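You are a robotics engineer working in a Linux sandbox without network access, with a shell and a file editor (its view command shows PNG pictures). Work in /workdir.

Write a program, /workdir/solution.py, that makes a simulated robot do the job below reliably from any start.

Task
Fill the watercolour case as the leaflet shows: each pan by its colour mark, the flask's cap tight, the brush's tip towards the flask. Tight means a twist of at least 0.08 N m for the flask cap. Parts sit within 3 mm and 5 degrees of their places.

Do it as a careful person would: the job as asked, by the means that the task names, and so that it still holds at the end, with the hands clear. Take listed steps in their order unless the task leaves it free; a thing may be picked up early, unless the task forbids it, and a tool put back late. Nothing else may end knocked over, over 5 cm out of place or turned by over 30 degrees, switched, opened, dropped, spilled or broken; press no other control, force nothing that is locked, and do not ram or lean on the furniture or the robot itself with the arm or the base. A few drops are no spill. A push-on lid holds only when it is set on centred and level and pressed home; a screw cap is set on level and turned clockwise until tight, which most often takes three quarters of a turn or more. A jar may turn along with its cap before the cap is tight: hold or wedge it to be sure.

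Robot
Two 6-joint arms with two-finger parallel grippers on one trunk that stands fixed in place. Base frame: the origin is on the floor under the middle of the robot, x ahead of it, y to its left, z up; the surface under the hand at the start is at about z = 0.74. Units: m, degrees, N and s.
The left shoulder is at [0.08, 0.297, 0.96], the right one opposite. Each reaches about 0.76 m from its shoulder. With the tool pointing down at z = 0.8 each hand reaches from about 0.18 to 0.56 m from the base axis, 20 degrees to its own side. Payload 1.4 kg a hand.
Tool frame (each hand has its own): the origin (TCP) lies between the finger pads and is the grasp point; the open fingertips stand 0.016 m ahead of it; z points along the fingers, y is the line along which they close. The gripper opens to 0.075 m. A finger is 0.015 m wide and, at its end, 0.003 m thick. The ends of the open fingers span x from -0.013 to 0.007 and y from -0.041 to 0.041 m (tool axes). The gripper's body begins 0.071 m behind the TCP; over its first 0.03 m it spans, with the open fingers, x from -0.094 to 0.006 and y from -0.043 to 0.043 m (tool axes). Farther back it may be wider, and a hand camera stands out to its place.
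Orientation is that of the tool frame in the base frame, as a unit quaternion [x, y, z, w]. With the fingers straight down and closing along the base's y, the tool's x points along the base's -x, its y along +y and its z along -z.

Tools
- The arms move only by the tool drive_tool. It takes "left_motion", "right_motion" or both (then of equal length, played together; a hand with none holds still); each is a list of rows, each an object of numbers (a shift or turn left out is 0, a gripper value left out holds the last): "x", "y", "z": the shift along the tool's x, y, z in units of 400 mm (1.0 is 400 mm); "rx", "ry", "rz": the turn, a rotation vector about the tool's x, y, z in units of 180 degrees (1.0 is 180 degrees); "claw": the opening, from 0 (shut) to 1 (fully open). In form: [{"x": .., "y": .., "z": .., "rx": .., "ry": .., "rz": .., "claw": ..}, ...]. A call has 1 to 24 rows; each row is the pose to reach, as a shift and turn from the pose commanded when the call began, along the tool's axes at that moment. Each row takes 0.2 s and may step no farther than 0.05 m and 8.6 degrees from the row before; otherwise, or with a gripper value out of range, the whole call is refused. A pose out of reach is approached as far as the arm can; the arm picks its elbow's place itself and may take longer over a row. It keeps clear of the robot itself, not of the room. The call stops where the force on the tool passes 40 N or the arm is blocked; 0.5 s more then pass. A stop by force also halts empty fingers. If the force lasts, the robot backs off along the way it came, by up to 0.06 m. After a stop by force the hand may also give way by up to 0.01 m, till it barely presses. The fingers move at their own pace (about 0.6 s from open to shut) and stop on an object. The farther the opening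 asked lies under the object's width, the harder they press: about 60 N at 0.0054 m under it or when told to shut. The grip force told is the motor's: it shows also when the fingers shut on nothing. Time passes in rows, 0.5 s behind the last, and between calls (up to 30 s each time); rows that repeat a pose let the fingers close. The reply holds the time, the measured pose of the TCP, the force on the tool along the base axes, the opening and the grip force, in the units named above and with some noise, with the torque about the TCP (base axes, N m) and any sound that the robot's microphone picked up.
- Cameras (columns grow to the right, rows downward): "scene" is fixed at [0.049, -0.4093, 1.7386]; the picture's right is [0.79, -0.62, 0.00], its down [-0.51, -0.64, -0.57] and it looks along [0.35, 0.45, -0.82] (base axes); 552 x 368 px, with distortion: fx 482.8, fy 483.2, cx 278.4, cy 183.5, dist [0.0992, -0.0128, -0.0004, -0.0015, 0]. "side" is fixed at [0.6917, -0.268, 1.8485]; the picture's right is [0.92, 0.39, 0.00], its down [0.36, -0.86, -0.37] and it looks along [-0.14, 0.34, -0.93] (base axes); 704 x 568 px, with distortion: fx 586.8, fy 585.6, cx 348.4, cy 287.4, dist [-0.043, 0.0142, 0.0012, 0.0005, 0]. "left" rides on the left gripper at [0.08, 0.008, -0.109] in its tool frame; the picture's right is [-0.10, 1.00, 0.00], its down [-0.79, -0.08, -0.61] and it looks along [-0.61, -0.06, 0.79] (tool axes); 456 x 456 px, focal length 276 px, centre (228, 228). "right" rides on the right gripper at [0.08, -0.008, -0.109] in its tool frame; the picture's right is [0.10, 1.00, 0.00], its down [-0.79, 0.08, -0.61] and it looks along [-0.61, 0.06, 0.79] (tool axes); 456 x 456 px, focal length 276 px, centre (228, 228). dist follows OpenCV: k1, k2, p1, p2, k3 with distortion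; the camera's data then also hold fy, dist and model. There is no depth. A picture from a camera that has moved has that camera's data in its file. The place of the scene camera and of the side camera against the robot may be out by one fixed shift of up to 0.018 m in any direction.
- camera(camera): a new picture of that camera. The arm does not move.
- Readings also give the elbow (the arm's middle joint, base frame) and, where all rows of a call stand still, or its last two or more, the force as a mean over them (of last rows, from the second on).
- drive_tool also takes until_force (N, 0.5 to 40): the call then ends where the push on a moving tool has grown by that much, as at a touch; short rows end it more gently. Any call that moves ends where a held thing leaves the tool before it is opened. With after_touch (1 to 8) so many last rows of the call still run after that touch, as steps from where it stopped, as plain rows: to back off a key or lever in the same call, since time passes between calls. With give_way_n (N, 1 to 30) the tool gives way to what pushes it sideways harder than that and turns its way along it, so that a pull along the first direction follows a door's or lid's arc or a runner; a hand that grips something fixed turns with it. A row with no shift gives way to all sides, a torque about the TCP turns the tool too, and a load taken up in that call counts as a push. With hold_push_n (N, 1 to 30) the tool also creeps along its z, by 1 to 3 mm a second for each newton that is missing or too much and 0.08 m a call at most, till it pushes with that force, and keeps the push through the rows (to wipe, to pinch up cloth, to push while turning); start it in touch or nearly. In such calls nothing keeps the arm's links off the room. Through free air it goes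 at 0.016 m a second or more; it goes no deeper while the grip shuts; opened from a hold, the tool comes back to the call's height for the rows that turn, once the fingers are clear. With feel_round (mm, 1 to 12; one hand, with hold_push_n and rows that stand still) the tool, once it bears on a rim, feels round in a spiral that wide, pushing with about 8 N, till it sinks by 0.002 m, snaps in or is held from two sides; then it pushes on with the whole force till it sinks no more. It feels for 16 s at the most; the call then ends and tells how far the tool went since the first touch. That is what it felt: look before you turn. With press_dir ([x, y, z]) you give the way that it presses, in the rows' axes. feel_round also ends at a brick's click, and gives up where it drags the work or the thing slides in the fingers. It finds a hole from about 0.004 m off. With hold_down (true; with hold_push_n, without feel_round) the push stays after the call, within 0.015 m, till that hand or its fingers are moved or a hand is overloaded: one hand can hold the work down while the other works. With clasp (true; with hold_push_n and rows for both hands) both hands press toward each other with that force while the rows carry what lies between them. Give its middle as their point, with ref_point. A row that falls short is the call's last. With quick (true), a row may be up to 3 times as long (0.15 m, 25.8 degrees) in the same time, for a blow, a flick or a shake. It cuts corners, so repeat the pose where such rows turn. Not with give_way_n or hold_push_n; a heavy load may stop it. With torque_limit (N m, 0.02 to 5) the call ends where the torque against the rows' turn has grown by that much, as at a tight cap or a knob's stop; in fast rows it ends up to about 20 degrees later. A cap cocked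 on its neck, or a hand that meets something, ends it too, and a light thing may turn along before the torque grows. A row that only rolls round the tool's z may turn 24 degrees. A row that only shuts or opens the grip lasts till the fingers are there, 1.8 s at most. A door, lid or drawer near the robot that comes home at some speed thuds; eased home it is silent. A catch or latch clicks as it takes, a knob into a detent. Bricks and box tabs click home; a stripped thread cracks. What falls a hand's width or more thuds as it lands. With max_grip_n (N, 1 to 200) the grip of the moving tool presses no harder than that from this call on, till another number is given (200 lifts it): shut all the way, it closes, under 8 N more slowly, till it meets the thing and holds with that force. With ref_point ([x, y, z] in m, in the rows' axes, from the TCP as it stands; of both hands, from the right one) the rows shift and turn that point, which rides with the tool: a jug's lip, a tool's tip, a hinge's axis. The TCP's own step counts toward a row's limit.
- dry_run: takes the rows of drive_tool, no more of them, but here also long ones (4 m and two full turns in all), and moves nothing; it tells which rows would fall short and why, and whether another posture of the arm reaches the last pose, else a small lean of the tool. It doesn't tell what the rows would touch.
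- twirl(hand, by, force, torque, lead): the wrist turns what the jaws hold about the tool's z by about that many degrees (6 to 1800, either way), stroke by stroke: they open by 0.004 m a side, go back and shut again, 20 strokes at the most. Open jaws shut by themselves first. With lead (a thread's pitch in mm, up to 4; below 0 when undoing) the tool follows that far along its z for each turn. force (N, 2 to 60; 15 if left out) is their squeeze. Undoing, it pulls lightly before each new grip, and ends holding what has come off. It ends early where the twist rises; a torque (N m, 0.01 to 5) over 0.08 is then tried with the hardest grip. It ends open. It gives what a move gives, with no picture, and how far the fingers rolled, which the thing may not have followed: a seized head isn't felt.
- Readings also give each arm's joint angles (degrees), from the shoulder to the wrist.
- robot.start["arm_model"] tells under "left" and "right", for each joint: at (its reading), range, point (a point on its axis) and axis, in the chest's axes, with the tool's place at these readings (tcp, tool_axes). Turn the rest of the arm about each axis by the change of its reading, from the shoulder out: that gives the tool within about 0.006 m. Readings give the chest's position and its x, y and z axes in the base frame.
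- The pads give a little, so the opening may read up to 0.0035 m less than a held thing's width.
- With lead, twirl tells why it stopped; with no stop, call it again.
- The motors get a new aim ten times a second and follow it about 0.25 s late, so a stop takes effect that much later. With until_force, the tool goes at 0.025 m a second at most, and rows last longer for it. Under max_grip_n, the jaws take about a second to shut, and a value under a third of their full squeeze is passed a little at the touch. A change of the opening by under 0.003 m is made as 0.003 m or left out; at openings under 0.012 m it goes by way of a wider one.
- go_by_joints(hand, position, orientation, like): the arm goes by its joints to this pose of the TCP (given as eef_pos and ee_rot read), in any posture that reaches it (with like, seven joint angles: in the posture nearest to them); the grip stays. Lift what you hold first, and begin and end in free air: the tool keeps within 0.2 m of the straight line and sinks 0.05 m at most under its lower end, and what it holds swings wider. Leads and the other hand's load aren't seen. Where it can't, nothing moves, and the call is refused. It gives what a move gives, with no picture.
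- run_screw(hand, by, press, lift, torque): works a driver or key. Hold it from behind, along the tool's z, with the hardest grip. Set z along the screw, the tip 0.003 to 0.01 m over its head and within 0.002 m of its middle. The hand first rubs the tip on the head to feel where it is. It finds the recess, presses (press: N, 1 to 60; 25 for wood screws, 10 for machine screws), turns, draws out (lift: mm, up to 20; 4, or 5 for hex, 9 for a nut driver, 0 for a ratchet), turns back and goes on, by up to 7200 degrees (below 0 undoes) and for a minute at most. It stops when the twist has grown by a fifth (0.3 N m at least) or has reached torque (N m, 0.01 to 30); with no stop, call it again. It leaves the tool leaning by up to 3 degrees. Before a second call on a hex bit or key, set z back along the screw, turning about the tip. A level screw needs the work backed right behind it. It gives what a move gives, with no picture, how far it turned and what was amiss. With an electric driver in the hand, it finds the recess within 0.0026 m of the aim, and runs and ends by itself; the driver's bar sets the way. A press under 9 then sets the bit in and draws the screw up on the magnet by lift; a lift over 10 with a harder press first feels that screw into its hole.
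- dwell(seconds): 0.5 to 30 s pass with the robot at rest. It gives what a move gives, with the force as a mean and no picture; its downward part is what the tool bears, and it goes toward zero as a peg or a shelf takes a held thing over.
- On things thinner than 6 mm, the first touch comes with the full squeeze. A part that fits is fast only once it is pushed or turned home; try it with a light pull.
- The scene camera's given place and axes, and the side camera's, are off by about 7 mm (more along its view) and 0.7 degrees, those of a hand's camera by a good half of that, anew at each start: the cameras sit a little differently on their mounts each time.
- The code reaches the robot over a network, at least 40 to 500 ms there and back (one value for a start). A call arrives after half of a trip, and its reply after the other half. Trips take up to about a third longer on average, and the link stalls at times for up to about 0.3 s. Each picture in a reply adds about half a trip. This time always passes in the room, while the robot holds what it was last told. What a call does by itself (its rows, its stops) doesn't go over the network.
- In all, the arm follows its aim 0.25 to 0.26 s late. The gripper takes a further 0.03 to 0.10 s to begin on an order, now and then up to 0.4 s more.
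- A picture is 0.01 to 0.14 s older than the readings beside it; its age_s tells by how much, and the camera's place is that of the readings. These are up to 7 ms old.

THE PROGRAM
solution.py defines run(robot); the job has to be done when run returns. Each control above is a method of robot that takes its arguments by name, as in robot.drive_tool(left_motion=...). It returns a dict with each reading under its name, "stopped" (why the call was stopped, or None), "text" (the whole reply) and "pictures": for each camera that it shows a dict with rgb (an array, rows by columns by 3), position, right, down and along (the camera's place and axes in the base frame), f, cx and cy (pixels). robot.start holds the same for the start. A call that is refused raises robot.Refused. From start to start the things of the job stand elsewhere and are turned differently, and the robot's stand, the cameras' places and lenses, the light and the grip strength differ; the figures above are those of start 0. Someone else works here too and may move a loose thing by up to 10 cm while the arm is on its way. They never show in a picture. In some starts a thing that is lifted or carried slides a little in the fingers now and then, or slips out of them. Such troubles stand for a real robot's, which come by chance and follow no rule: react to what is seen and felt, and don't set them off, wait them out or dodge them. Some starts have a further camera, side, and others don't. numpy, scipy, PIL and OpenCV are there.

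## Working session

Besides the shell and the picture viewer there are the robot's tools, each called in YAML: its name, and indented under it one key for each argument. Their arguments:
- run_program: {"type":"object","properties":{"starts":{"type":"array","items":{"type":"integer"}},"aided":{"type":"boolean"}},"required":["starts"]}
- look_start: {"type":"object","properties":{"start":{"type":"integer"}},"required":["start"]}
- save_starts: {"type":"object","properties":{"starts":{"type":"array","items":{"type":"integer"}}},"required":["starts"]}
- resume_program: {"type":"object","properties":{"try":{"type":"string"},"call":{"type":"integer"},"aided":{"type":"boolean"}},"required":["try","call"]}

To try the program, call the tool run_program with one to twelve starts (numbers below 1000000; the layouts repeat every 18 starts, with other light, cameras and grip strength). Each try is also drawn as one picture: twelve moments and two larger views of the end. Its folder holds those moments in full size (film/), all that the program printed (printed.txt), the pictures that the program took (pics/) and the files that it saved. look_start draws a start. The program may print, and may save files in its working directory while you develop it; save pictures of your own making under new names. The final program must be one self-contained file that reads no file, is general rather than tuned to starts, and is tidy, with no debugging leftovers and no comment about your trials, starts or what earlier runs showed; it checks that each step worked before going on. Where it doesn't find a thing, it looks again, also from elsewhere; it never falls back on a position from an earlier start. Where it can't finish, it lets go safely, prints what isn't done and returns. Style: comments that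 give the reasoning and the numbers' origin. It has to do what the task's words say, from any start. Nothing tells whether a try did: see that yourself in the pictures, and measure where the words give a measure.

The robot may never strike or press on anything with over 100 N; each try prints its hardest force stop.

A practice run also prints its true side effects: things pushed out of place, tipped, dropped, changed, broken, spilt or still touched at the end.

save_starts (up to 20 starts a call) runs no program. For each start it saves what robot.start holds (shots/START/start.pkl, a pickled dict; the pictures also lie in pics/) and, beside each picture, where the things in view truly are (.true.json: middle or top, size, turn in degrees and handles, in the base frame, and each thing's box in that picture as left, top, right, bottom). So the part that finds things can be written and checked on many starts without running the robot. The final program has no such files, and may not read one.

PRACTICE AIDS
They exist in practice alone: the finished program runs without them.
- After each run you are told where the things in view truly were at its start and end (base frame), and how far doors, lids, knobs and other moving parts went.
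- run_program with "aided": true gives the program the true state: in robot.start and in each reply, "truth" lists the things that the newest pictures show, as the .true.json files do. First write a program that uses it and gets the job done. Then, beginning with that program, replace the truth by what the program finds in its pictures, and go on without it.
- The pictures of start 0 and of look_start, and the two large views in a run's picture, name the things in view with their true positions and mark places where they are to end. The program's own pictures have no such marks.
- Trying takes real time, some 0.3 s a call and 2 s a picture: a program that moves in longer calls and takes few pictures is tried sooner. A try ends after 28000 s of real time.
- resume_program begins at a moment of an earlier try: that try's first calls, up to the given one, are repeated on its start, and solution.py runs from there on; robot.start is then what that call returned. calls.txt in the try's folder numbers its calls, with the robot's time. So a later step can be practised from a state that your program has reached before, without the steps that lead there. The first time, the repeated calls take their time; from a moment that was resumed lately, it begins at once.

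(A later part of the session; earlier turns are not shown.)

```bash
cd /workdir && cat parts/p6_plan.py
```

```text
# ---------------------------------------------------------------- choosing grasps, free spots and ways

FINGERTIP, TIP_HALF = 16 * MM, 6 * MM        # the tips' flat ends lie this far ahead of the TCP


def grasp_pose(tips, heading, lean):
    """The tool with the middle of its pads over the point tips, and its lowest corner at that point's height."""
    T = tool_pose((0, 0, 0), heading, lean)
    T[:2, 3] = tips[:2] - 11 * MM * T[:2, 2]
    T[2, 3] = tips[2] + FINGERTIP * np.cos(lean) + TIP_HALF * abs(np.sin(lean))
    return T


class Grasps:
    """Ways to hold a kind of thing, as tool poses in its frame. The fingers always close square on its
    sides, but they may lean in their own plane, which adds reach at the cost of a flatter view."""

    def __init__(self, options, leans=range(-10, 41, 5)):
        rows = [(grasp_pose(np.array(tips) * MM, heading * DEG, lean * DEG), roll * DEG, width * MM, lean,
                 cost + (lean / 22) ** 2 + (roll / 40) ** 2) for tips, heading, width, cost, roll in options for lean in leans]
        self.upright, rolls, self.width, self.lean, self.cost = map(np.array, zip(*rows))
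        self.taken = np.array([turn('x', roll) for roll in rolls]) @ self.upright     # a round handle can be taken from aside


def square_options(height, half, long_cost=0.0):
    return [((0, 0, height), heading, 2 * half[heading % 180 == 0] / MM, long_cost * (heading % 180 == 0), 0)
            for heading in (0, 90, 180, 270)]


WALL_MIDDLE, WALL = np.add(CASE_HALF, CASE_INNER) / 2 / MM, (CASE_HALF[0] - CASE_INNER[0]) / MM
GRASPS = {
    # A pan's foot goes 6 mm into its pocket, the flask's 11.5 mm into its socket.
    PAN: Grasps(square_options(6.5, PAN_HALF, 0.3)),
    FLASK: Grasps(square_options(18, FLASK_HALF)),
    INSERT: Grasps(square_options(PLATE / MM + 2.5, TAB_HALF, 1.0)),
    CAP: Grasps([((0, 0, 3.5), heading, 2 * CAP_RADIUS / MM, 0, 0) for heading in range(0, 360, 30)]),
    # Between the notches of the rest and of the cradles. Held by the ferrule it may droop, so that is a last resort.
    BRUSH: Grasps([((x, 0, -depth), heading, 10, 4 * (x > 20) + (depth < 6), roll) for x in (-14, -4, 6, 47) for depth in (7, 4.5)
                   for heading in (0, 180) for roll in range(-60, 61, 10)], range(-10, 41, 10)),
    # The case is dragged by a wall, best near the wall's middle.
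    CASE: Grasps([((*xy, FLOOR / MM + 1.5), heading + back, WALL, (norm(xy) / 110) ** 2, 0) for s in (1, -1) for back in (0, 180)
                  for heading, spots in ((0, [(x, s * WALL_MIDDLE[1]) for x in range(-100, 101, 25)]),
                                         (90, [(s * WALL_MIDDLE[0], y) for y in range(-60, 61, 30)])) for xy in spots]),
}


@functools.cache
def gripper_points(gap):
    """Points on the fingers, the gripper's body and the camera, and the extra room that each should have."""
    fingers = []
    for z in (16, 12, 8, 4, 0, -5, -10, -16, -24, -34, -46, -60):
        far, thick = np.interp(-z, (-16, 15, 71), (-6, -36, -88)), np.interp(-z, (-16, 1, 19, 43, 71), (3, 5.7, 10.6, 20, 32))
        for share in np.linspace(0, 1, 7):
            fingers += [(6 + share * (far - 6), s * (gap / MM / 2 + out), z) for s in (1, -1) for out in (0, thick + share * (3 - thick))]
    body = list(itertools.product(np.linspace(-94, 6, 6), np.linspace(-43, 43, 5), (-71, -101)))
    camera = list(itertools.product((52, 80, 108), (-30, 0, 30), (-88, -110, -135)))
    return np.array(fingers + body + camera) * MM, np.r_[np.zeros(len(fingers)), np.full(len(body + camera), 6 * MM)]


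def strain(hand, T, least=2.5 * DEG):
    """A cost for tool poses that grows near the joints' limits and is endless beyond them or across the
    middle. The elbow's last 50 degrees give only 5 cm of reach, so they count for less."""
    q = hand.calibration.readings(T)
    margin = np.minimum((q - JOINT_LOW) * (1, 1, 0.55, 1, 1, 1), JOINT_HIGH - q).min(-1)
    allowed = (margin > least) & (hand.outward * T[..., 1, 3] > -0.19) & hand.calibration.known
    return np.where(allowed, (np.maximum(0, 28 * DEG - margin) / (14 * DEG)) ** 2, np.inf)


def room(poses, half, points):
    """For each level pose of a rectangle, its distance from the nearest of the points."""
    local = np.einsum('pji,pnj->pni', poses[:, :2, :2], points[None, :, :2] - poses[:, None, :2, 3])
    return norm(np.maximum(abs(local) - half, 0)).min(1)


def slide(start, end, late=0.0):
    """Level poses from start to end; the turn begins only after the share late of the way."""
    way, angle = end[:3, 3] - start[:3, 3], wrap(yaw_of(end) - yaw_of(start))
    shares = np.linspace(0, 1, 3 + int((norm(way) + 0.15 * abs(angle)) / 0.012))
    return np.array([flat(*start[:3, 3] + way * min(1, share / (1 - late / 2)),
                          yaw_of(start) + angle * max(0, (share - late) / (1 - late))) for share in shares])


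class Hold:
    """A way to take a thing: the tool's pose in its frame as it is taken and as it is to be put down at goal."""

    def __init__(self, name, hand, grasps, k, goal, cost):
        self.name, self.kind, self.hand, self.goal, self.cost = name, KINDS[name], hand, goal, cost
        self.taken, self.grasp, self.width = grasps.taken[k], grasps.upright[k], grasps.width[k]
        self.opening = self.width + 7 * MM          # 3.5 mm a side frees the thing and spares its neighbours

    @property
    def pose(self):
        """Where the held thing is."""
        return self.hand.pose @ inv(self.grasp)


class Planner(Scene):
    """What can be reached, and what is in the way."""

    SMALL = (PAN, FLASK, CAP)          # these can be set aside
    STEEPEST = {INSERT: 25, PAN: 25, FLASK: 25, CAP: 0, BRUSH: 35}      # lean for putting in; the wrist twirls about z

    def distances(self, points, but):
        """How far each point is from the things, leaving out the one named. Level ground does no harm
        to fingertips that touch it, so it counts as 3 mm lower."""
        least = points[:, 2] - TABLE + 3 * MM
        for name, at in self.at.items():
            if name != but and norm(at[:2, 3] - points[0, :2]) < 0.3:
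                local = apply(inv(at), points)
                if name in ('case', 'insert'):
                    over = (abs(local[:, :2]) < KINDS[name].half).all(1)
                    least = np.minimum(least, np.where(over, local[:, 2] - (FLOOR if name == 'case' else PLATE) + 3 * MM, np.inf))
                for centre, half in KINDS[name].solids:
                    least = np.minimum(least, norm(np.maximum(abs(local - centre) - half, 0)))
        return least

    def clearance(self, T, gap, but):
        points, extra = gripper_points(round(gap, 3))
        return (self.distances(apply(T, points), but) - extra).min()

    def variants(self, name):
        """The thing's place in the case, in each of the turns at which it fits."""
        count = {PAN: 2, FLASK: 4, CAP: 12}.get(KINDS[name], 1)
        return np.array([self.places[name] @ turn('z', 2 * np.pi * k / count) for k in range(count)])

    def costs(self, hand, name, goals, final):
        """For each grasp the cost of taking the thing, and for each goal and grasp that of putting it there."""
        grasps = GRASPS[KINDS[name]]
        usable = abs(grasps.lean) <= (self.STEEPEST[KINDS[name]] if final else 90)
        above = shift(z=0.02) @ goals[..., None, :, :] @ grasps.upright
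        putting = (2 * strain(hand, above, 10 * DEG) if final else strain(hand, above)) + grasps.cost
        if final and name == 'cap':
            # The TCP lies behind the wrist's axis, so a twirl needs most reach as it passes zero roll.
            at = above.reshape(-1, *above.shape[-3:])[:, 0, :3, 3]
            middles = np.array([tool_pose(p, hand.azimuth(p)) for p in at])
            putting = putting + 2 * strain(hand, middles, 12 * DEG).reshape(*goals.shape[:-2], 1)
        return strain(hand, self.at[name] @ grasps.taken), np.where(usable, putting, np.inf)

    def plan(self, name, goals, final, goal_costs=0.0):
        """The best Hold that takes the thing from where it is to one of the goals, or None."""
        grasps, best = GRASPS[KINDS[name]], None
        total = np.array([sum(self.costs(hand, name, goals, final)) + np.reshape(goal_costs, (-1, 1)) for hand in self.hands])
        for flat_index in np.argsort(total, None)[:600]:
            h, g, k = np.unravel_index(flat_index, total.shape)
            if total[h, g, k] >= (best.cost if best else np.inf):
                break
            hold = Hold(name, self.hands[h], grasps, k, goals[g], total[h, g, k])
            gap = min(self.clearance(self.at[name] @ hold.taken, hold.opening, name),
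                      self.clearance(hold.goal @ hold.grasp, hold.opening, name))
            hold.cost += max(0, 5 * MM - gap) / (2 * MM)
            if gap > 1 * MM and (best is None or hold.cost < best.cost):
                best = hold
        return best

    def footprints(self, but=()):
        return {name: apply(T, KINDS[name].footprint) for name, T in self.at.items() if name not in (*but, *self.placed)}

    def blockers(self, name, poses, margin):
        """The things nearer than margin to this one in any of these poses, and nearer than they are now."""
        half, now = KINDS[name].half, self.at[name][None]
        return [other for other, points in self.footprints([name]).items()
                if room(poses, half, points).min() < (margin if KINDS[other] in self.SMALL
                                                      else min(margin / 2, 0.7 * room(now, half, points)[0]))]

    def toll(self, blockers):
        """Setting a small thing aside takes a while; the others stay where they are."""
        return sum(1.0 if KINDS[name] in self.SMALL else 50.0 for name in blockers)

    def free_spots(self, name, keep_off):
        """Poses on the table within easy reach, with room for the fingers all round, and the cost of each."""
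        kind, now = KINDS[name], self.at[name]
        z = TABLE + BRUSH_HALF[1] * (kind is BRUSH)
        turns = (0,) if kind is CAP else np.arange(0, 360 if kind.telling else 180, 30) * DEG
        spots = np.array([flat(x, y, z, yaw) for x in np.arange(0.29, 0.54, 0.04) for y in np.arange(-0.52, 0.53, 0.04) for yaw in turns])
        fixed = [points for other, points in self.footprints([name]).items() if kind is not INSERT or KINDS[other] not in self.SMALL]
        space = room(spots, kind.half, np.concatenate(fixed + keep_off))
        near_edge = (spots[:, 0, 3] - abs(spots[:, 0, :2]) @ kind.half) < 0.24        # the table may begin there
        cost = 3 * norm(spots[:, :2, 3] - now[:2, 3]) + 40 * np.maximum(0, 0.04 - space) + np.where(near_edge, np.inf, 0)
        if kind is INSERT:
            cost += sum(room(spots, kind.half, points) < 0.02 for other, points in self.footprints().items() if KINDS[other] in self.SMALL)
        use = (space > 0.018) & np.isfinite(cost)
        return spots[use], cost[use]

    def ease(self, name, spots):
        """For each spot, the cost of going on from there into the case."""
        grasps, goals = GRASPS[KINDS[name]], self.at['case'] @ self.variants(name)
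        return np.min([(strain(hand, spots[:, None] @ grasps.taken) + self.costs(hand, name, goals, True)[1].min(0)).min(1)
                       for hand in self.hands], 0)

    def work_cost(self, cases):
        """For each pose of the case, how hard the steps that remain would be."""
        total = np.zeros(len(cases))
        for name in self.places.keys() & self.at.keys() - self.placed:
            goals = cases[:, None] @ self.variants(name)[:1 if name == 'cap' else None]
            costs = [self.costs(hand, name, goals, True) for hand in self.hands]
            direct = np.min([(taking + putting).min((1, 2)) for taking, putting in costs], 0)
            afresh = np.min([putting.min((1, 2)) for _, putting in costs], 0)
            weight = 0.4 if name in PAINTS else 1.0
            total += weight * np.minimum(np.minimum(direct, afresh + (8 if name == 'brush' else 3)), 40)
        return total

    def case_route(self):
        """The way to a place where both arms work on the case with their fingers about upright, and what
        stands in that way; None if it is well enough where it is."""
        now = self.at['case']
        ends = np.array([flat(x, y, TABLE, yaw_of(now) + angle * DEG) for x in (0.36, 0.39, 0.42) for y in (-0.08, -0.05, -0.02, 0.01, 0.04)
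                         for angle in range(-100, 101, 10)])
        ends = ends[ends[:, 0, 3] - abs(ends[:, 0, :2]) @ CASE_HALF > 0.225]       # a corner may overhang a little
        cost = self.work_cost(ends) + np.array([abs(wrap(yaw_of(end) - yaw_of(now))) for end in ends])
        farthest = max(0.70, now[0, 3] + abs(now[0, :2]) @ CASE_HALF + 2 * MM)      # the leaflet stands behind
        best = (self.work_cost(now[None])[0] - 1.5, None, [])
        for k in np.argsort(cost):
            for late in (0.0, 0.5) if cost[k] < best[0] else ():
                way = slide(now, ends[k], late)
                blockers = self.blockers('case', way, 0.02)
                total = cost[k] + self.toll(blockers) + 0.1 * late
                if total < best[0] and (way[:, 0, 3] + abs(way[:, 0, :2]) @ CASE_HALF).max() < farthest:
                    best = (total, way, blockers)
        return best[1:]

    def case_handle(self, way):
        """The Hold on a wall with which the case gets farthest along the way, and how far that is."""
        grasps, options = GRASPS[CASE], []
        for hand in self.hands:
            strains = strain(hand, way[:, None] @ grasps.taken)
            counts = np.cumprod(np.isfinite(strains), 0).sum(0)
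            options += [(grasps.cost[k] + 0.5 * strains[:count, k].mean() + 0.5 * strains[0, k] - 8 * count / len(way), hand, k, count)
                        for k, count in enumerate(counts) if count > 1]
        for cost, hand, k, count in sorted(options, key=lambda option: option[0]):
            hold = Hold('case', hand, grasps, k, way[count - 1], cost)
            hold.opening = 0.022
            if self.clearance(way[0] @ hold.taken, hold.opening + 4 * MM, 'case') > 3 * MM and self.wall_free(hold):
                return hold, way[:count]
        return None, None

    @staticmethod
    def wall_free(hold):
        """Whether the fingers miss the socket, the cradles and the other walls."""
        points = apply(hold.taken, gripper_points(round(hold.opening, 3))[0])
        return all(norm(np.maximum(abs(points - centre) - half, 0)).min() > 3 * MM for centre, half in CASE.solids)
```

```bash
cd /workdir && cat parts/p7_job.py
```

```text
# ---------------------------------------------------------------- handling

class Handler(Planner):
    """Taking, carrying and setting down loose things, and dragging the big ones."""

    HOVER = 0.045          # from this far above a grasp the thing shows whole, ahead of the fingertips

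    def settle(self, hand, T, tolerance=1.5 * MM, tries=3):
        """Friction leaves the tool a little off; what is missing is added to the command."""
        for _ in range(tries):
            miss = T[:3, 3] - hand.pose[:3, 3]
            if norm(miss) < tolerance or norm(miss) > 0.012:
                break
            hand.drive([shift(*0.8 * miss) @ hand.command] * 2)
        return norm(T[:3, 3] - hand.pose[:3, 3])

    def close_on(self, hold):
        """From above the thing, go down and shut the fingers. True if they hold its width."""
        hand, T = hold.hand, self.at[hold.name] @ hold.taken
        if hand.move(hand.lifted(T, 0.022), T, speed=0.05):
            self.settle(hand, T)
            hand.fingers(0)
            if self.holds(hold):
                # The pads square the thing up and centre it; in their own plane it stays as it stood.
                off = to_vec(inv(T) @ hand.pose) * (1, 0, 1, 0, 1, 0)
                hold.grasp, hand.hold = hold.grasp @ from_vec(off), hold
                return True
        self.let_go(hold)
        return False

    @staticmethod
    def holds(hold):
        """The pads give, so that the opening reads up to 3.5 mm under the width."""
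        return -4 * MM < hold.hand.gap - hold.width < 2.5 * MM

    def opening(self, hold, T):
        """As wide as the neighbours of the thing allow with the tool at T."""
        wide = [gap for gap in hold.width + np.array([22, 16, 11]) * MM if self.clearance(T, gap, hold.name) > 3 * MM]
        return hold.opening if hold.kind is CASE else (*wide, hold.opening)[0]

    def let_go(self, hold):
        hold.hand.fingers(self.opening(hold, hold.hand.pose))
        hold.hand.hold = None
        hold.hand.rise(self.HOVER, 0.05)

    def pick(self, name, choose):
        """Take the thing in the way that choose() gives, after a last look at it; None if there is no way."""
        for _ in range(6):
            hold = choose() if name in self.at else None
            if hold is None:
                return None
            hand, before = hold.hand, self.at[name]
            self.use(hand)
            hand.travel(hand.lifted(before @ hold.taken, self.HOVER), gap=self.opening(hold, before @ hold.taken))
            picture = hand.look()
            if name in self.fallen:
                seen = self.see_askew(picture, name, 0.015, 15 * DEG)
            else:
                seen = self.see(picture, name, 0.02, 12 * DEG) or self.see(picture, name, 0.13, np.pi)
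            if not seen:
                self.search(name)
                continue
            change = to_vec(inv(before) @ self.at[name])
            if norm(change[:3]) > 0.02 or norm(change[3:]) > 12 * DEG or not self.close_on(hold):
                continue
            self.see_held(hold, hand.look(), fresh=True)
            self.fallen.add(name)
            hand.rise(0.025, 0.05)
            if self.holds(hold):
                return hold
            self.put_back(hold)
        return None

    def see_held(self, hold, picture, fresh=False):
        """Measure how the thing sits in the fingers. One picture hardly tells its distance, so it counts as
        being at the height at which it was taken, till it has plainly slid or swung."""
        across, mount = abs(hold.grasp[:3, 1]), hold.hand.calibration.mount
        seen = inv(hold.grasp @ mount)
        roll = inv(seen) @ facing(seen) if hold.kind is BRUSH else np.eye(4)

        def fit(doubt, swing=0, ahead=0, down=0):
            """doubt is how far it may be off along the pads and in height (mm), and in swing (degrees)."""
            sigma = np.r_[np.interp(across[:2], (0, 1), (doubt[0], 0.3)) * MM, doubt[1] * MM, np.interp(across, (0, 1), (0.4, doubt[2])) * DEG]
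            moved = hold.grasp @ shift(ahead * MM) @ turn('y', swing * DEG) @ inv(hold.grasp) @ shift(z=-down * MM)
            T = seen @ moved @ roll
            return fit_edges(picture, hold.kind.edges, T, sigma, (5, 3, 1.5, 1.5), T if swing else seen @ roll)

        if fresh:
            best = max((fit((2, 0.7, 1), ahead=ahead) for ahead in (0, 3, -3)), key=lambda f: f.count)
        else:
            best = still = fit_edges(picture, hold.kind.edges, seen @ roll, np.repeat((0.05 * MM, 0.05 * DEG), 3), (1.5,))
            for guess in itertools.product((0, 10, -10, 22, -22), (0, 4, -4), (0, 4, 8, 12)):
                if best.share > 0.82:
                    break
                other = fit((1, 4, 2), *guess)
                if other.share > 0.65 and other.count > max(1.3 * still.count, 1.1 * best.count):
                    best = other
        if best.share < 0.45 or best.count < 12:
            return False
        hold.grasp = inv(mount @ best.T @ inv(roll))
        self.at[hold.name] = hold.pose
        self.fit = best
        return True

    def carry(self, hold, goal):
        """To the goal, just high enough to clear what lies under the way: should it slip, it won't fall far."""
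        hand, T = hold.hand, goal @ hold.grasp
        way = np.array([level(step @ inv(hold.grasp)) for step in [hand.pose] + hand.route(T, 0)])
        tops = [at[2, 3] + max(centre[2] + half[2] for centre, half in KINDS[name].solids) for name, at in self.at.items()
                if name != hold.name and room(way, hold.kind.half, apply(at, KINDS[name].footprint)).min() < 0.03]
        hand.travel(T, max(tops + [TABLE + PAN_TOP]) + 0.016 + T[2, 3] - goal[2, 3])
        self.at[hold.name] = hold.pose
        return self.holds(hold)

    def set_down(self, hold, spot):
        """Carry the thing to that spot on the table and press it down a little, so that it surely stands."""
        hand = hold.hand
        if self.carry(hold, shift(z=0.02) @ spot):
            self.see_held(hold, hand.look())
            T = spot @ hold.grasp
            hand.move(hand.lifted(T, 0.01), shift(z=-2 * MM) @ T, speed=0.04)
        if not self.holds(hold):
            return self.put_back(hold)
        self.at[hold.name] = flat(*hold.pose[:2, 3], spot[2, 3], yaw_of(hold.pose))
        self.fallen.discard(hold.name)
        self.let_go(hold)

    def put_back(self, hold):
        """Empty the hand: what it still holds goes to the nearest free spot, what it has lost is looked for."""
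        self.at[hold.name] = hold.pose
        if self.holds(hold):
            spots, costs = self.free_spots(hold.name, [])
            spots = spots[:, None] @ np.array([np.eye(4), turn('z', np.pi)])
            costs = costs[:, None] + strain(hold.hand, spots @ hold.grasp)
            self.set_down(hold, spots[np.unravel_index(costs.argmin(), costs.shape)])
        else:
            hold.hand.hold = None
            hold.hand.rise(self.HOVER, 0.05)
            self.search(hold.name)

    def set_aside(self, name, keep_off=(), for_grasp=False):
        """Move the thing to a free spot, one from which it goes well into the case if for_grasp."""
        def choose():
            spots, costs = self.free_spots(name, list(keep_off))
            costs = costs + np.minimum(self.ease(name, spots), np.inf if for_grasp else 4) * (1.0 if for_grasp else 0.3)
            best = np.argsort(costs)[:150]
            return self.plan(name, spots[best], False, costs[best]) if len(best) else None

        if KINDS[name] is INSERT and (hold := choose()):
            self.make_room(name, hold.goal[None])
        hold = self.pick(name, choose)
        if hold:
            self.set_down(hold, hold.goal)
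        return bool(hold)

    def make_room(self, name, poses):
        """Set aside the small things that this one would meet in those poses."""
        swept = [apply(T, KINDS[name].footprint) for T in (*poses[:-1:4], poses[-1])]
        return all([self.set_aside(other, swept) for other in self.blockers(name, poses, 0.02) if KINDS[other] in self.SMALL])

    def bring_case(self):
        """Drag the empty or part-filled case to where both arms reach into it. True if it was moved."""
        moved = False
        for _ in range(8):
            way, blockers = self.case_route()
            if way is None:
                break
            if blockers:
                self.make_room('case', way)
                if self.blockers('case', way, 0.012):
                    continue
            hold, way = self.case_handle(way)
            if hold is None:
                break
            hand = hold.hand
            if not self.view_case(hand) or norm(to_vec(inv(way[0]) @ self.at['case']) * (1, 1, 0, 0, 0, 0.15)) > 0.025:
                continue
            hand.travel(hand.lifted(self.at['case'] @ hold.taken, self.HOVER), gap=hold.opening)
            if self.see_base(hand.look(), shift(*hold.taken[:3, 3])) and self.close_on(hold):
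                grip = inv(self.at['case']) @ hand.pose
                hand.follow([flat(*T[:2, 3], self.at['case'][2, 3], yaw_of(T)) @ grip for T in way[1:]])
                self.set_case(hand.pose @ inv(grip))
                self.case_moves, moved = self.case_moves + 1, True
                self.let_go(hold)
            self.view_case(hand)
        return moved

    def pull_insert(self):
        """Hook the shut fingers into a pocket and draw the insert along the table, towards the arm."""
        hand = self.nearer('insert')
        for _ in range(3):
            now = self.at['insert']
            inward = np.arctan2(*(ARM_BASE[hand.side][:2] - now[:2, 3])[::-1])
            length = max(0.06, norm(ARM_BASE[hand.side][:2] - now[:2, 3]) - 0.5)
            ways = [(abs(angle) / 40, slide(now, shift(*apply(turn('z', inward + angle * DEG), (length / np.cos(angle * DEG), 0, 0))) @ now))
                    for angle in range(-40, 41, 10)]
            way = min(ways, key=lambda way: way[0] + self.toll(self.blockers('insert', way[1], 0.02)))[1]
            self.make_room('insert', way)
            pull = way[-1, :3, 3] - now[:3, 3]
            options = []
            for pocket, swing, lean in itertools.product(POCKETS, range(-90, 91, 30), range(0, 46, 5)):
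                tips = apply(now, (*pocket, 2.5 * MM))
                T = shift(*tips) @ turn('z', hand.azimuth(tips)) @ turn('y', -lean * DEG) @ tool_pose((0, 0, 0), swing * DEG)
                T = shift(z=TIP_HALF * np.sin(lean * DEG)) @ T @ shift(z=-FINGERTIP)
                arm = tips - now[:3, 3]          # pulled ahead of its middle, the insert trails without turning
                cost = strain(hand, T) + strain(hand, shift(*pull) @ T) + (lean / 30) ** 2 + 4 * (1 - unit(arm) @ unit(pull))
                options.append((cost, T))
            T = next((T for cost, T in sorted(options, key=lambda option: option[0])
                      if np.isfinite(cost) and self.clearance(T, 0.0, None) > 1.5 * MM), None)
            if T is None:
                return False
            self.use(hand)
            hand.travel(hand.lifted(T, self.HOVER), gap=0)
            if not (self.see(hand.look(), 'insert', 0.025, 12 * DEG)):
                if not self.search('insert'):
                    return False
                continue
            T = self.at['insert'] @ inv(now) @ T
            hand.move(hand.lifted(T, 0.02), T, speed=0.05)
            self.settle(hand, T)
            hand.move(shift(*pull) @ T, speed=0.05)
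            hand.rise(self.HOVER, 0.05)
            self.at['insert'] = shift(*pull) @ self.at['insert']
            return self.search('insert')
        return False
```

```bash
cd /workdir && cat parts/p8_steps.py; cat dev/hooks.py dev/x7.py dev/build.sh dev/sm.sh dev/lg.sh
```

```text
# ---------------------------------------------------------------- the job

class Job(Handler):
    # How far above its place each kind first meets the case: pins, pocket, socket, neck and cradles.
    ENTRY = {INSERT: 11.6 * MM, PAN: PLATE, FLASK: SOCKET_TOP - FLOOR, CAP: FLASK_TOP - SHOULDER, BRUSH: 6 * MM}

    capped = False          # once set on, the cap holds to the flask and can only be turned
    tight = False

    def look_past(self, hold, place):
        """Find the case where the held thing hides too much of it, or where it has been pushed aside."""
        hand, start = hold.hand, hold.hand.pose
        for aside in (0, 0.07, -0.07):
            T = hand.lifted(start @ shift(y=aside), 0.06)
            if hand.margin(T) > 2 * DEG:
                hand.travel(T, T[2, 3])
                self.at[hold.name], picture = hold.pose, hand.look()
                if self.see_base(picture, place) or self.see_case(picture) and self.see_base(picture, place):
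                    return True
        return False

    def aim(self, hold, place, height):
        """Bring the held thing that far above its place, by pictures that show both. The shut fingers may
        hide nearly all of the brush."""
        hand, seen_past = hold.hand, False
        for _ in range(4):
            picture = hand.look()
            if not (self.holds(hold) and (self.see_held(hold, picture) or hold.kind is BRUSH)):
                return False
            if not (self.see_base(picture, place) or seen_past or (seen_past := self.look_past(hold, place))):
                return False
            T = shift(z=height) @ self.at['case'] @ place @ hold.grasp
            off = norm(to_vec(inv(T) @ hand.pose) * np.repeat((1, 0.1), 3))
            if off < 7 * MM:
                return True
            if hand.margin(T) < 0.5 * DEG:
                return False
            if off > 0.02:
                self.carry(hold, T @ inv(hold.grasp))
            else:
                hand.move(T, speed=0.05)
        return False

    def is_down(self, hold, goal, attempt):
        """A thing that has missed stays 6 mm up or more. The readings are good to about 3 mm, so where they
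        leave a doubt twice, the thing is let go of and a picture decides."""
        return self.holds(hold) and hold.pose[2, 3] - goal[2, 3] < (4 * MM if hold.kind is PAN and not attempt else 5.3 * MM)

    def lower(self, hold, goal, attempt):
        """Straight down. Where the insert comes to rest on the pins, it is rubbed over them in a widening
        spiral; friction in the joints swallows about half of its radius."""
        hand, T, entry = hold.hand, goal @ hold.grasp, self.ENTRY[hold.kind]
        hand.move(shift(z=entry + 3 * MM) @ T, speed=0.04)
        self.settle(hand, shift(z=entry + 3 * MM) @ T, 1 * MM)
        if hold.kind is INSERT:
            hand.move(shift(z=entry - 6 * MM) @ T, speed=0.02)
            for ring in range(4):
                if hold.pose[2, 3] - goal[2, 3] < entry - 4.5 * MM or not self.holds(hold):
                    break
                hand.follow([shift(radius * np.cos(angle), radius * np.sin(angle), entry - 7 * MM) @ T for radius, angle in
                             zip(np.linspace(1 + ring, 2 + ring, 12) * 1.2 * MM, np.arange(12) * 30 * DEG + attempt * 2)])
        hand.move(shift(z=-3 * MM) @ T, speed=0.03)
        return self.is_down(hold, goal, attempt)

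    def tip_in(self, hold, goal, attempt):
        """A square foot has 0.5 mm of play, less than the arm can aim. So it is tilted till one corner is
        3 mm lower than the next, that corner is dipped in well clear of the walls and slid against them.
        The arm yields about 1.5 mm to a newton, so the command goes well beyond the walls."""
        hand, kind, ways = hold.hand, hold.kind, []
        rim = shift(z=self.ENTRY[kind]) @ goal
        for sx, sy in itertools.product((1, -1), repeat=2):
            corner = shift(*kind.half * (sx, sy))
            tilt = np.array([0, 0, 0, *(1.5 * MM / kind.half[::-1] * (-sy, sx)), 0])

            def held(out, depth, share):
                return rim @ corner @ shift(out * sx, out * sy, -depth) @ from_vec(share * tilt) @ inv(corner)

            way = [held(-3.5 * MM, -6 * MM, 1), held(-3.5 * MM, 4 * MM, 1), held(5 * MM, 4.5 * MM, 1),
                   held(4 * MM, 4.5 * MM, 0), held(0, self.ENTRY[kind] + 2.5 * MM, 0)]
            tools = np.array(way) @ hold.grasp
            gap = min(self.clearance(T @ hold.grasp, hold.width, hold.name) for T in (held(-3.5 * MM, 2.5 * MM, 1), held(0, 3 * MM, 1)))
            if kind is PAN:
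                gap = min(gap, self.distances(apply(way[0], kind.footprint), hold.name).min())
            ways.append((strain(hand, tools).max() + max(0, 4 * MM - gap) / MM, tools))
        ways.sort(key=lambda way: way[0])
        ways = [tools for cost, tools in ways if cost <= ways[0][0] + 3]
        self.feel_along(hand, ways[attempt % len(ways)])
        return self.is_down(hold, goal, attempt)

    def feel_along(self, hand, tools):
        """From free air above the first of these poses, slowly through the others."""
        hand.move(shift(z=8 * MM) @ tools[0], tools[0], speed=0.04)
        self.settle(hand, tools[0])
        hand.move(*tools[1:], speed=0.02)

    def tip_on(self, hold, goal, attempt):
        """The cap has as little play. Tilted towards a finger, its low side hooks over the neck and is drawn
        against it; the flask is loose enough in its socket to centre itself. A first touch well off centre
        gives the neck's height as the arm reads it, and a cap that is on lies 4 mm lower."""
        hand, neck = hold.hand, shift(z=self.ENTRY[CAP]) @ goal
        across = unit(hold.grasp[:3, 1] * (1, 1, 0))

        def held(side, out, up, tilt=0):
            return neck @ from_vec(np.r_[(side * out * across + up * UP) * MM, side * tilt * DEG * np.cross(UP, across)]) @ hold.grasp

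        sides = sorted((1, -1), key=lambda side: strain(hand, held(side, 4, 5, 18)))
        sides = [side for side in sides if hand.margin(held(side, 4, 5, 18)) > 1 * DEG] or sides
        hand.move(held(sides[0], 7, 5), held(sides[0], 7, -4.5), speed=0.03)
        neck = shift(z=hold.pose[2, 3] - neck[2, 3]) @ neck
        for k, draw in enumerate(((1.5, 1.5, -0.5, 3.5), (3.5, -0.5, 1.5, 1.5))[attempt % 2]):
            side = sides[k % len(sides)]
            hand.move(shift(z=5 * MM) @ hand.pose, held(side, 4.5, 5, 18), held(side, 4.5, 0.7, 18), speed=0.04)
            self.settle(hand, held(side, 4.5, 0.7, 18), 1 * MM)
            hand.move(held(side, -draw, 0.7, 18), held(side, -draw, -2, 10), held(side, -draw, -4), held(side, 0, -7), speed=0.02)
            self.capped = self.holds(hold) and hold.pose[2, 3] < neck[2, 3] - 2 * MM
            say('   hook', side, draw, (hold.pose[2, 3] - neck[2, 3]) / MM, (neck[2, 3] - goal[2, 3]) / MM)
            if self.capped or not self.holds(hold):
                break
        return self.capped

    def twist(self, hand, stroke):
        """Turn the gripped cap through these poses; True if it held fast. The twist is read less what the empty
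        wrist's friction shows, and is taken to 0.2 N m, well over the 0.08 asked for."""
        idle = hand.twist
        hand.drive([hand.command], 0, max_grip_n=35)          # the pads then slip at about 0.4 N m, which spares the thread
        if not -4 * MM < hand.gap - 2 * CAP_RADIUS < 2.5 * MM:
            return None
        free = hand.follow(shift(z=-1.5 * MM) @ stroke, torque_limit=0.15)
        say('   stroke', free, idle, hand.twist, hand.gap, to_vec(inv(stroke[-1]) @ hand.pose) * MD)
        if free and hand.twist - idle < 0.13:
            return False
        for _ in range(8):
            hand.drive([hand.command @ turn('z', 2.5 * DEG)] * 2)
            say('   nudge', hand.twist, hand.gap)
            if hand.twist - idle > 0.2:
                break
        fast = hand.twist - idle > 0.15          # short of 0.2 N m only where the case turns along
        hand.drive([hand.read] * 2)
        return fast

    def tighten(self):
        """Screw the cap down in quarter turns; the square socket holds the flask. Fingertips that bear on the
        flask's shoulder would feel like a tight cap, so it has to hold fast once more in a higher grip."""
        place = self.places['cap'] @ shift(z=6.5 * MM)
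        tips = (self.at['case'] @ place)[:3, 3]
        strokes = [(hand, np.array([grasp_pose(tips, hand.azimuth(tips) + (first - angle) * DEG, 0) for angle in range(-5, span + 1, 5)]))
                   for hand in self.hands for span in (90, 45) for first in range(-60, 111, 10)]
        hand, stroke = min(strokes, key=lambda option: strain(*option, 6 * DEG).max() + 60 / len(option[1])
                           + 20 * norm(option[0].pose[:3, 3] - tips))
        wide, in_a_row, higher = 2 * CAP_RADIUS + 16 * MM, 0, 0.0
        if norm(hand.pose[:3, 3] - stroke[0, :3, 3]) > 0.02:
            self.use(hand)
            hand.travel(hand.lifted(stroke[0], self.HOVER), gap=wide)
            self.see_base(hand.look(), place)
            stroke = shift(*(self.at['case'] @ place)[:3, 3] - tips) @ stroke
        for _ in range(2 + 1080 // (5 * len(stroke) - 10)):          # three turns at the most
            poses = shift(z=higher) @ stroke
            hand.fingers(wide)
            hand.move(*self.round_to(hand, poses[0]), poses[1], speed=0.16)
            self.settle(hand, poses[1])
            fast = self.twist(hand, poses[2:])
            if fast is None:          # the grip has missed the cap
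                higher = max(higher - 1.5 * MM, -3 * MM)
            else:
                in_a_row, higher = (in_a_row + 1, 2 * MM) if fast else (0, higher)
            if in_a_row == 2:
                break
        hand.drive([hand.command], wide, max_grip_n=200)
        hand.hold, self.tight = None, in_a_row == 2
        hand.rise(self.HOVER, 0.05)
        if self.check(hand, 'cap'):
            return self.tight
        where = self.at.pop('cap')
        self.capped = not self.sits(hand.look(), 'flask')          # a bare neck: the cap has come off
        self.at['cap'], self.tight = where, self.tight and self.capped
        return False

    @staticmethod
    def round_to(hand, T):
        """Upright poses that lead to T with the wrist rolling the way that its range allows."""
        start = hand.pose
        roll = hand.calibration.readings(T)[5] - hand.q[5]
        angle = roll + wrap(yaw_of(T @ FINGERS_DOWN) - yaw_of(start @ FINGERS_DOWN) - roll)
        return [pose((turn('z', (share - 1) * angle) @ T)[:3, :3], start[:3, 3] + share * (T[:3, 3] - start[:3, 3]))
                for share in (1 / 3, 2 / 3, 1)]

    def sits(self, picture, name):
        """Whether the picture shows the thing in its place. One that rests on a rim is so tilted or raised
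        that a third of its edges miss."""
        kind, place = KINDS[name], self.places[name]
        if not self.see_base(picture, place):
            return False
        T = inv(picture.T) @ self.at['case'] @ place
        T = facing(T) if kind is BRUSH else T
        top = self.at['case'][2, 3] + place[2, 3] + kind.height
        view = picture.without([body for body in self.bodies(name) if body[:, 2].max() > top + 2 * MM])
        edges = kind.edges.above(self.ENTRY[kind] + 2 * MM) if kind in (PAN, FLASK) else kind.edges
        sigma = np.array([(2 if kind is BRUSH else 0.7) * MM, 0.7 * MM, 0.5 * MM, 0.5 * DEG, 0.5 * DEG, 1 * DEG])
        fit = self.fit = fit_edges(view, edges, T, sigma, (4, 2, 1.5, 1.5))
        self.off = inv(T) @ fit.T
        return (fit.share > 0.82 and fit.whole > 0.4 and norm((inv(T) @ fit.T)[:3, 3]) < (1.7 if kind is CAP else 2.3) * MM
                and looks_right(view, kind, fit) and is_named(name, fit))

    def check(self, hand, name, near=True):
        """Look whether the thing sits in its place: from where the hand is, if that is near, and from elsewhere."""
        self.placed.discard(name)
        self.at[name] = self.at['case'] @ self.places[name]
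        views = [T for _, T in viewpoints(hand, self.at[name][:3, 3], self.at[name][2, 3] + np.array([0.08, 0.11]), row=150)]
        for T in ([None] * near + views[:25:12])[:3]:
            if T is not None:
                hand.travel(T, gap=Hand.FULL_GAP)
            if self.sits(hand.look(), name):
                self.placed.add(name)
                self.fallen.discard(name)
                self.set_case(self.at['case'])
                return True
        self.fallen.add(name)
        return False

    def put_in(self, hold):
        """Seat the held thing and let go of it."""
        hand, name, place = hold.hand, hold.name, inv(self.at['case']) @ hold.goal
        height = self.ENTRY[hold.kind] + 18 * MM
        seat = {PAN: self.tip_in, FLASK: self.tip_in, CAP: self.tip_on}.get(hold.kind, self.lower)
        self.carry(hold, shift(z=height) @ hold.goal)
        for attempt in range(4):
            if not (self.holds(hold) and self.aim(hold, place, height)):
                break
            goal = self.at['case'] @ place
            if seat(hold, goal, attempt):
                if name == 'cap':
                    return self.tighten()
                self.let_go(hold)
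                return self.check(hand, name)
            if self.holds(hold):
                hand.move(shift(z=height) @ goal @ hold.grasp, speed=0.05)
        self.put_back(hold)
        return False

    def way_in(self, name):
        return self.plan(name, self.at['case'] @ self.variants(name), True)

    def install(self, name):
        hold = self.pick(name, lambda: self.way_in(name))
        return bool(hold) and self.put_in(hold)

    def achieve(self, name):
        """Get one thing into its place, whatever lies between."""
        for attempt in range(6):
            if name == 'cap' and self.capped:
                if self.tighten() or attempt > 1:
                    return self.tight
            elif name not in self.at and not self.search(name):
                return False
            elif self.way_in(name) is None:          # no one grasp serves for taking it and for putting it in
                if not (self.set_aside(name, for_grasp=True) or name == 'insert' and self.pull_insert() or self.bring_case()):
                    return False
                continue
            elif self.install(name):
                return True
            moves = self.case_moves
            if self.view_case(self.nearer('case')) and self.case_moves > moves:
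                self.bring_case()
        return False

    def inspect(self):
        """A look at the whole; what is in doubt there is looked at closely. The cap hides the flask, but
        can't be in its place unless the flask is."""
        hand = self.nearer('case')
        self.use(hand)
        for _, T in viewpoints(hand, self.at['case'][:3, 3], TABLE + np.array([0.15, 0.19]))[:1]:
            hand.travel(T, gap=Hand.FULL_GAP)
        picture = hand.look()
        self.see_case(picture)
        shown = [name for name in self.places if name in self.placed and not (name == 'flask' and self.capped)]
        for name in [name for name in shown if not self.sits(picture, name)]:
            hand = self.nearer(name)
            self.use(hand)
            self.check(hand, name, False)

    def missing(self):
        return [name for name in self.places if name not in self.placed or name == 'cap' and not self.tight]

    def work(self):
        self.survey()
        if 'case' not in self.at:
            return
        if self.bring_case():
            self.calibrate()
        for _ in range(3):
            for name in self.missing():
                base = 'insert' if name in PAINTS else 'flask' if name == 'cap' else None
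                if base in (None, *self.placed):
                    self.safely(self.achieve, name)
            self.safely(self.inspect)
            if not self.missing():
                return

    def safely(self, step, *arguments):
        """A step that breaks off, by a refused call or otherwise, must not leave anything in a hand."""
        try:
            step(*arguments)
        except Exception as error:
            print('A step broke off:', repr(error))
            say(__import__('traceback').format_exc())
            for hand in self.hands:
                hold, hand.hold = hand.hold, None
                if hold and (hold.name == 'case' or hold.name == 'cap' and self.capped):
                    self.safely(self.let_go, hold)
                elif hold:
                    self.safely(self.put_back, hold)


def run(robot):
    job = Job(robot)
    job.safely(job.work)
    job.safely(job.use, None)
    print('Not done: ' + ', '.join(job.missing()) if job.missing() else 'The case is filled.')


# ======== dev hooks
import pickle, time, sys, json, glob, types
np.set_printoptions(linewidth=200, suppress=True, precision=1)
MD = np.repeat((1e3, 1 / DEG), 3)
PICS = []; STATES = {}; CALLS = [0]; DEPTH = [0]; LAST = {}
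class Counted:
    def __init__(self, robot): self.r = robot; self.Refused = robot.Refused; self.start = robot.start
    def __getattr__(self, name):
        f = getattr(self.r, name)
        def g(**k):
            r = f(**k); CALLS[0] += 1
            if r.get('truth'): LAST['truth'] = r['truth']
            if r.get('t'): LAST['t'] = r['t']
            if r.get('stopped'): say('STOPPED', name, r['stopped'])
            if name in ('twirl',): say([l for l in r['text'].split('\n') if not l.startswith(('left', 'right', 'chest'))], {k: v for k, v in r.items() if k not in ('text', 'truth', 'pictures') and not k.startswith(('left', 'right', 'chest'))})
            return r
        return g
LOG = open('dev.txt', 'a', buffering=1)
def say(*a): LOG.write(f"{CALLS[0]:4d} " + ' ' * DEPTH[0] + ' '.join(str(x) for x in a) + '\n')
def fp(T): return f'({T[0,3]*1e3:.1f},{T[1,3]*1e3:.1f},{T[2,3]*1e3-740:.1f},{yaw_of(T)/DEG:.1f})'
def fmt(x):
    if isinstance(x, Hold): return f'<{x.name} {x.hand.side} w{x.width*1e3:.0f} lean{np.degrees(np.arccos(np.clip(-x.taken[2,2],-1,1))):.0f} c{x.cost:.1f} gap{x.hand.gap*1e3:.1f}>'
    if isinstance(x, Hand): return x.side
    if isinstance(x, Picture): return f'p{x.number}'
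    if isinstance(x, Fit): return f'fit{x.count}/{x.share:.2f}'
    if isinstance(x, np.ndarray): return fp(x) if x.shape == (4, 4) else (f'way{len(x)}{fp(x[-1])}' if x.ndim == 3 else str(x))
    if isinstance(x, (float, np.floating)): return f'{x*1e3:.1f}m'
    if isinstance(x, (list, tuple)): return '[' + ','.join(fmt(y) for y in x[:6] if not (isinstance(y, np.ndarray) and y.ndim == 2 and y.shape != (4, 4))) + ']'
    if callable(x): return ''
    return str(x)
def trace(cls, name, enter=False, after=None):
    f = getattr(cls, name)
    def g(self, *a, **k):
        if enter: say('>', name, *map(fmt, a)); DEPTH[0] += 1
        old = a[0].grasp if name == 'see_held' else None
        try: r = f(self, *a, **k)
        finally:
            if enter: DEPTH[0] -= 1
        extra = to_vec(a[0].grasp @ inv(old)) * MD if old is not None else (after(self, a, r) if after else '')
        say('<' if enter else '', name, *([] if enter else map(fmt, a)), '=', fmt(r), extra)
        return r
    setattr(cls, name, g)
_look = Hand.look
def _logged_look(self):
    q0, c0 = self.q, CALLS[0]
    p = _look(self)
    if CALLS[0] - c0 > 1: say('retake', CALLS[0] - c0 - 1, (self.q - q0) / DEG, 'elbow', round(self.q[2] / DEG))
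    PICS.append(p); p.number = len(PICS) - 1; p.gap = self.gap; p.values = self.calibration.values; p.fingers = bool(self.calibration.fingers)
    p.at = dict(LAST['job'].at) if 'job' in LAST else None; p.placed = set(LAST['job'].placed) if 'job' in LAST else None; p.truth = LAST.pop('truth', None); p.mask = p.clear.copy()
    return p
Hand.look = _logged_look
def checkpoint(job, tag):
    rs = [h.robot for h in job.hands]
    for h in job.hands: h.robot = None; h.reply = {k: v for k, v in h.reply.items() if k not in ('pictures', 'truth')}
    STATES[CALLS[0]] = pickle.dumps(dict(job=plain(job), calls=CALLS[0]))
    for h, r in zip(job.hands, rs): h.robot = r
    say('CHECKPOINT', tag)
def plain(o):
    if isinstance(o, (Scene, Hand, Calibration, Fit)): return ('OBJ', type(o).__name__, {k: plain(v) for k, v in o.__dict__.items() if k != 'robot'})
    if isinstance(o, list): return [plain(x) for x in o]
    if isinstance(o, tuple): return tuple(plain(x) for x in o)
    return o
def unplain(o):
    if isinstance(o, tuple) and len(o) == 3 and isinstance(o[0], str) and o[0] == 'OBJ':
        x = object.__new__(globals()['Job' if o[1] in ('Handler', 'Job') and 'Job' in globals() else o[1]]); x.__dict__.update({k: unplain(v) for k, v in o[2].items()}); return x
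    if isinstance(o, list): return [unplain(x) for x in o]
    if isinstance(o, tuple): return tuple(unplain(x) for x in o)
    return o
def restore(robot, run, call):
    D = pickle.loads(pickle.load(open(glob.glob(f'/workdir/runs/{run}*/states.pkl')[0], 'rb'))[call])
    job = unplain(D['job']); CALLS[0] = call
    for h in job.hands:
        h.robot = robot; c = h.calibration; h.hold = None
        if len(c.values) == 13: c.values = np.r_[c.values[:12], 0, 0, c.values[12], 0, 0]
    job.__dict__.setdefault('fallen', set()); job.places['cap'] = shift(*SOCKET, FLOOR + SHOULDER)
    job.robot = robot; LAST['job'] = job
    return job
def dump(extra=None):
    pickle.dump(STATES, open('states.pkl', 'wb'))
    pickle.dump(dict(extra=extra, pics=[dict(rgb=p.raw, given=p.given, q=p.q, side=p.calibration.side, gap=p.gap, clear=np.packbits(p.mask), at=p.at, placed=p.placed, truth=p.truth,
        values=p.values, gain=p.calibration.gain, fingers=p.fingers, mount=p.calibration.given_mount) for p in PICS]), open('log.pkl', 'wb'))
def rms(c):
    out = []
    for place in {v[2] for v in c.views}:
        Ts = [c.tool(q) @ c.mount @ f.T for q, f, pl in c.views if pl == place]
        e = np.array([to_vec(inv(flat(*Ts[0][:2, 3], TABLE, yaw_of(Ts[0]))) @ T) for T in Ts]); e[:, [0, 1, 5]] -= e[:, [0, 1, 5]].mean(0); out += list(e)
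    return np.sqrt(np.mean(np.square(out), 0)) * MD if out else None
def cal(job):
    for h in job.hands:
        c = h.calibration
        say(h.side, bool(c.fingers), len(c.views), 'off', c.values[:6] / DEG, 'mount', c.values[6:12] * MD, 'base', c.values[12:] * MD[:5], 'rms', rms(c))
def true_of(name):
    t = PICS[-1].truth
    if not t: return ''
    t = t['things'] if isinstance(t, dict) else t
    at = LAST['job'].at.get(name)
    t = [x for x in t if x['name'].endswith('pan' if name in PAINTS else name)]
    if not t or at is None: return ''
    x = min(t, key=lambda x: norm(np.array(x['centre'][:2]) - at[:2, 3]))
    return f"true({x['centre'][0]*1e3:.0f},{x['centre'][1]*1e3:.0f},{x['foot_top_z'][0]*1e3-740:.0f},{x['yaw']:.0f},t{x['tilt']})"
for n in ('pick', 'set_aside', 'bring_case', 'pull_insert', 'search'): trace(Handler, n, True)
for n in ('see_held', 'close_on', 'case_route', 'carry'): trace(Handler, n)
trace(Handler, 'settle', after=lambda s, a, r: (a[0].pose[:3, 3] - a[1][:3, 3]) * 1e3)
trace(Handler, 'see', after=lambda s, a, r: fp(s.at[a[1]]) + true_of(a[1]))
trace(Handler, 'see_base', after=lambda s, a, r: fp(s.at['case']) + true_of('case'))
trace(Handler, 'view_case', after=lambda s, a, r: fp(s.at['case']) + true_of('case'))
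trace(Handler, 'calibrate', after=lambda s, a, r: cal(s))
trace(Handler, 'survey', after=lambda s, a, r: {k: fp(T) for k, T in s.at.items()})
for n in ('install', 'put_in'): trace(Job, n, True)
trace(Job, 'aim')
trace(Job, 'lower', after=lambda s, a, r: to_vec(inv(a[1]) @ a[0].pose) * MD)
trace(Job, 'tip_in', after=lambda s, a, r: to_vec(inv(a[1]) @ a[0].pose) * MD)
trace(Job, 'sits', after=lambda s, a, r: f"{fmt(s.__dict__.pop('fit', None))} {to_vec(s.__dict__.pop('off', np.eye(4))) * MD} {true_of(a[1])}")
trace(Job, 'tip_on', after=lambda s, a, r: to_vec(inv(a[1]) @ a[0].pose) * MD); trace(Job, 'tighten', True); trace(Job, 'put_back', True); trace(Job, 'achieve', True)
trace(Job, 'see_askew', after=lambda s, a, r: fp(s.at[a[1]]) + f't{tilt_of(s.at[a[1]])/DEG:.0f}' + true_of(a[1]))

trace(Job, 'inspect', True)
for n in ('survey', 'bring_case', 'calibrate', 'achieve'):
    def _wrap(n=n, f=getattr(Job, n)):
        def g(self, *a, **k):
            r = f(self, *a, **k)
            if DEPTH[0] == 0: checkpoint(self, f"{n} {a} t={LAST.get('t')} cpu={time.process_time():.0f}")
            return r
        setattr(Job, n, g)
    _wrap()
_init = Job.__init__
def _logged_init(self, robot):
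    _init(self, robot); LAST['job'] = self
Job.__init__ = _logged_init
_run = run
def run(robot):
    try: _run(Counted(robot))
    finally: dump()
cd /workdir/parts; cat p[0-9]*.py > /workdir/dev/lib.py
if [ -n "$1" ]; then cat /workdir/dev/lib.py /workdir/dev/hooks.py /workdir/dev/$1 > /workdir/solution.py; fi
#!/bin/sh
# summary: calls for each step
for d in /workdir/runs/$1*/; do echo -n "$(basename $d): "; grep CHECKPOINT $d/dev.txt | grep -v "calibrate () .*XX" | awk '{n=$1-p; p=$1; s=($3=="achieve")?$4:$3; gsub(/[^a-z_]/,"",s); if(n>0) printf "%s %d, ", substr(s,1,6), n} END{print ""}'; done
#!/bin/sh
# log of a run between two call numbers
awk -v a=$2 -v b=$3 '$1>=a && $1<=b' /workdir/runs/$1*/dev.txt | grep -vE "retake|settle|^ *[0-9]+ +[<>] (pick|install|put_in)|carry.*True|aim.*True|see_base.*True|view_case.*True${4:+|$4}" | sed -E 's/ +/ /g; s/ c[0-9.]+ gap/ g/; s/ lean/ l/' | cut -c1-${5:-140}
```

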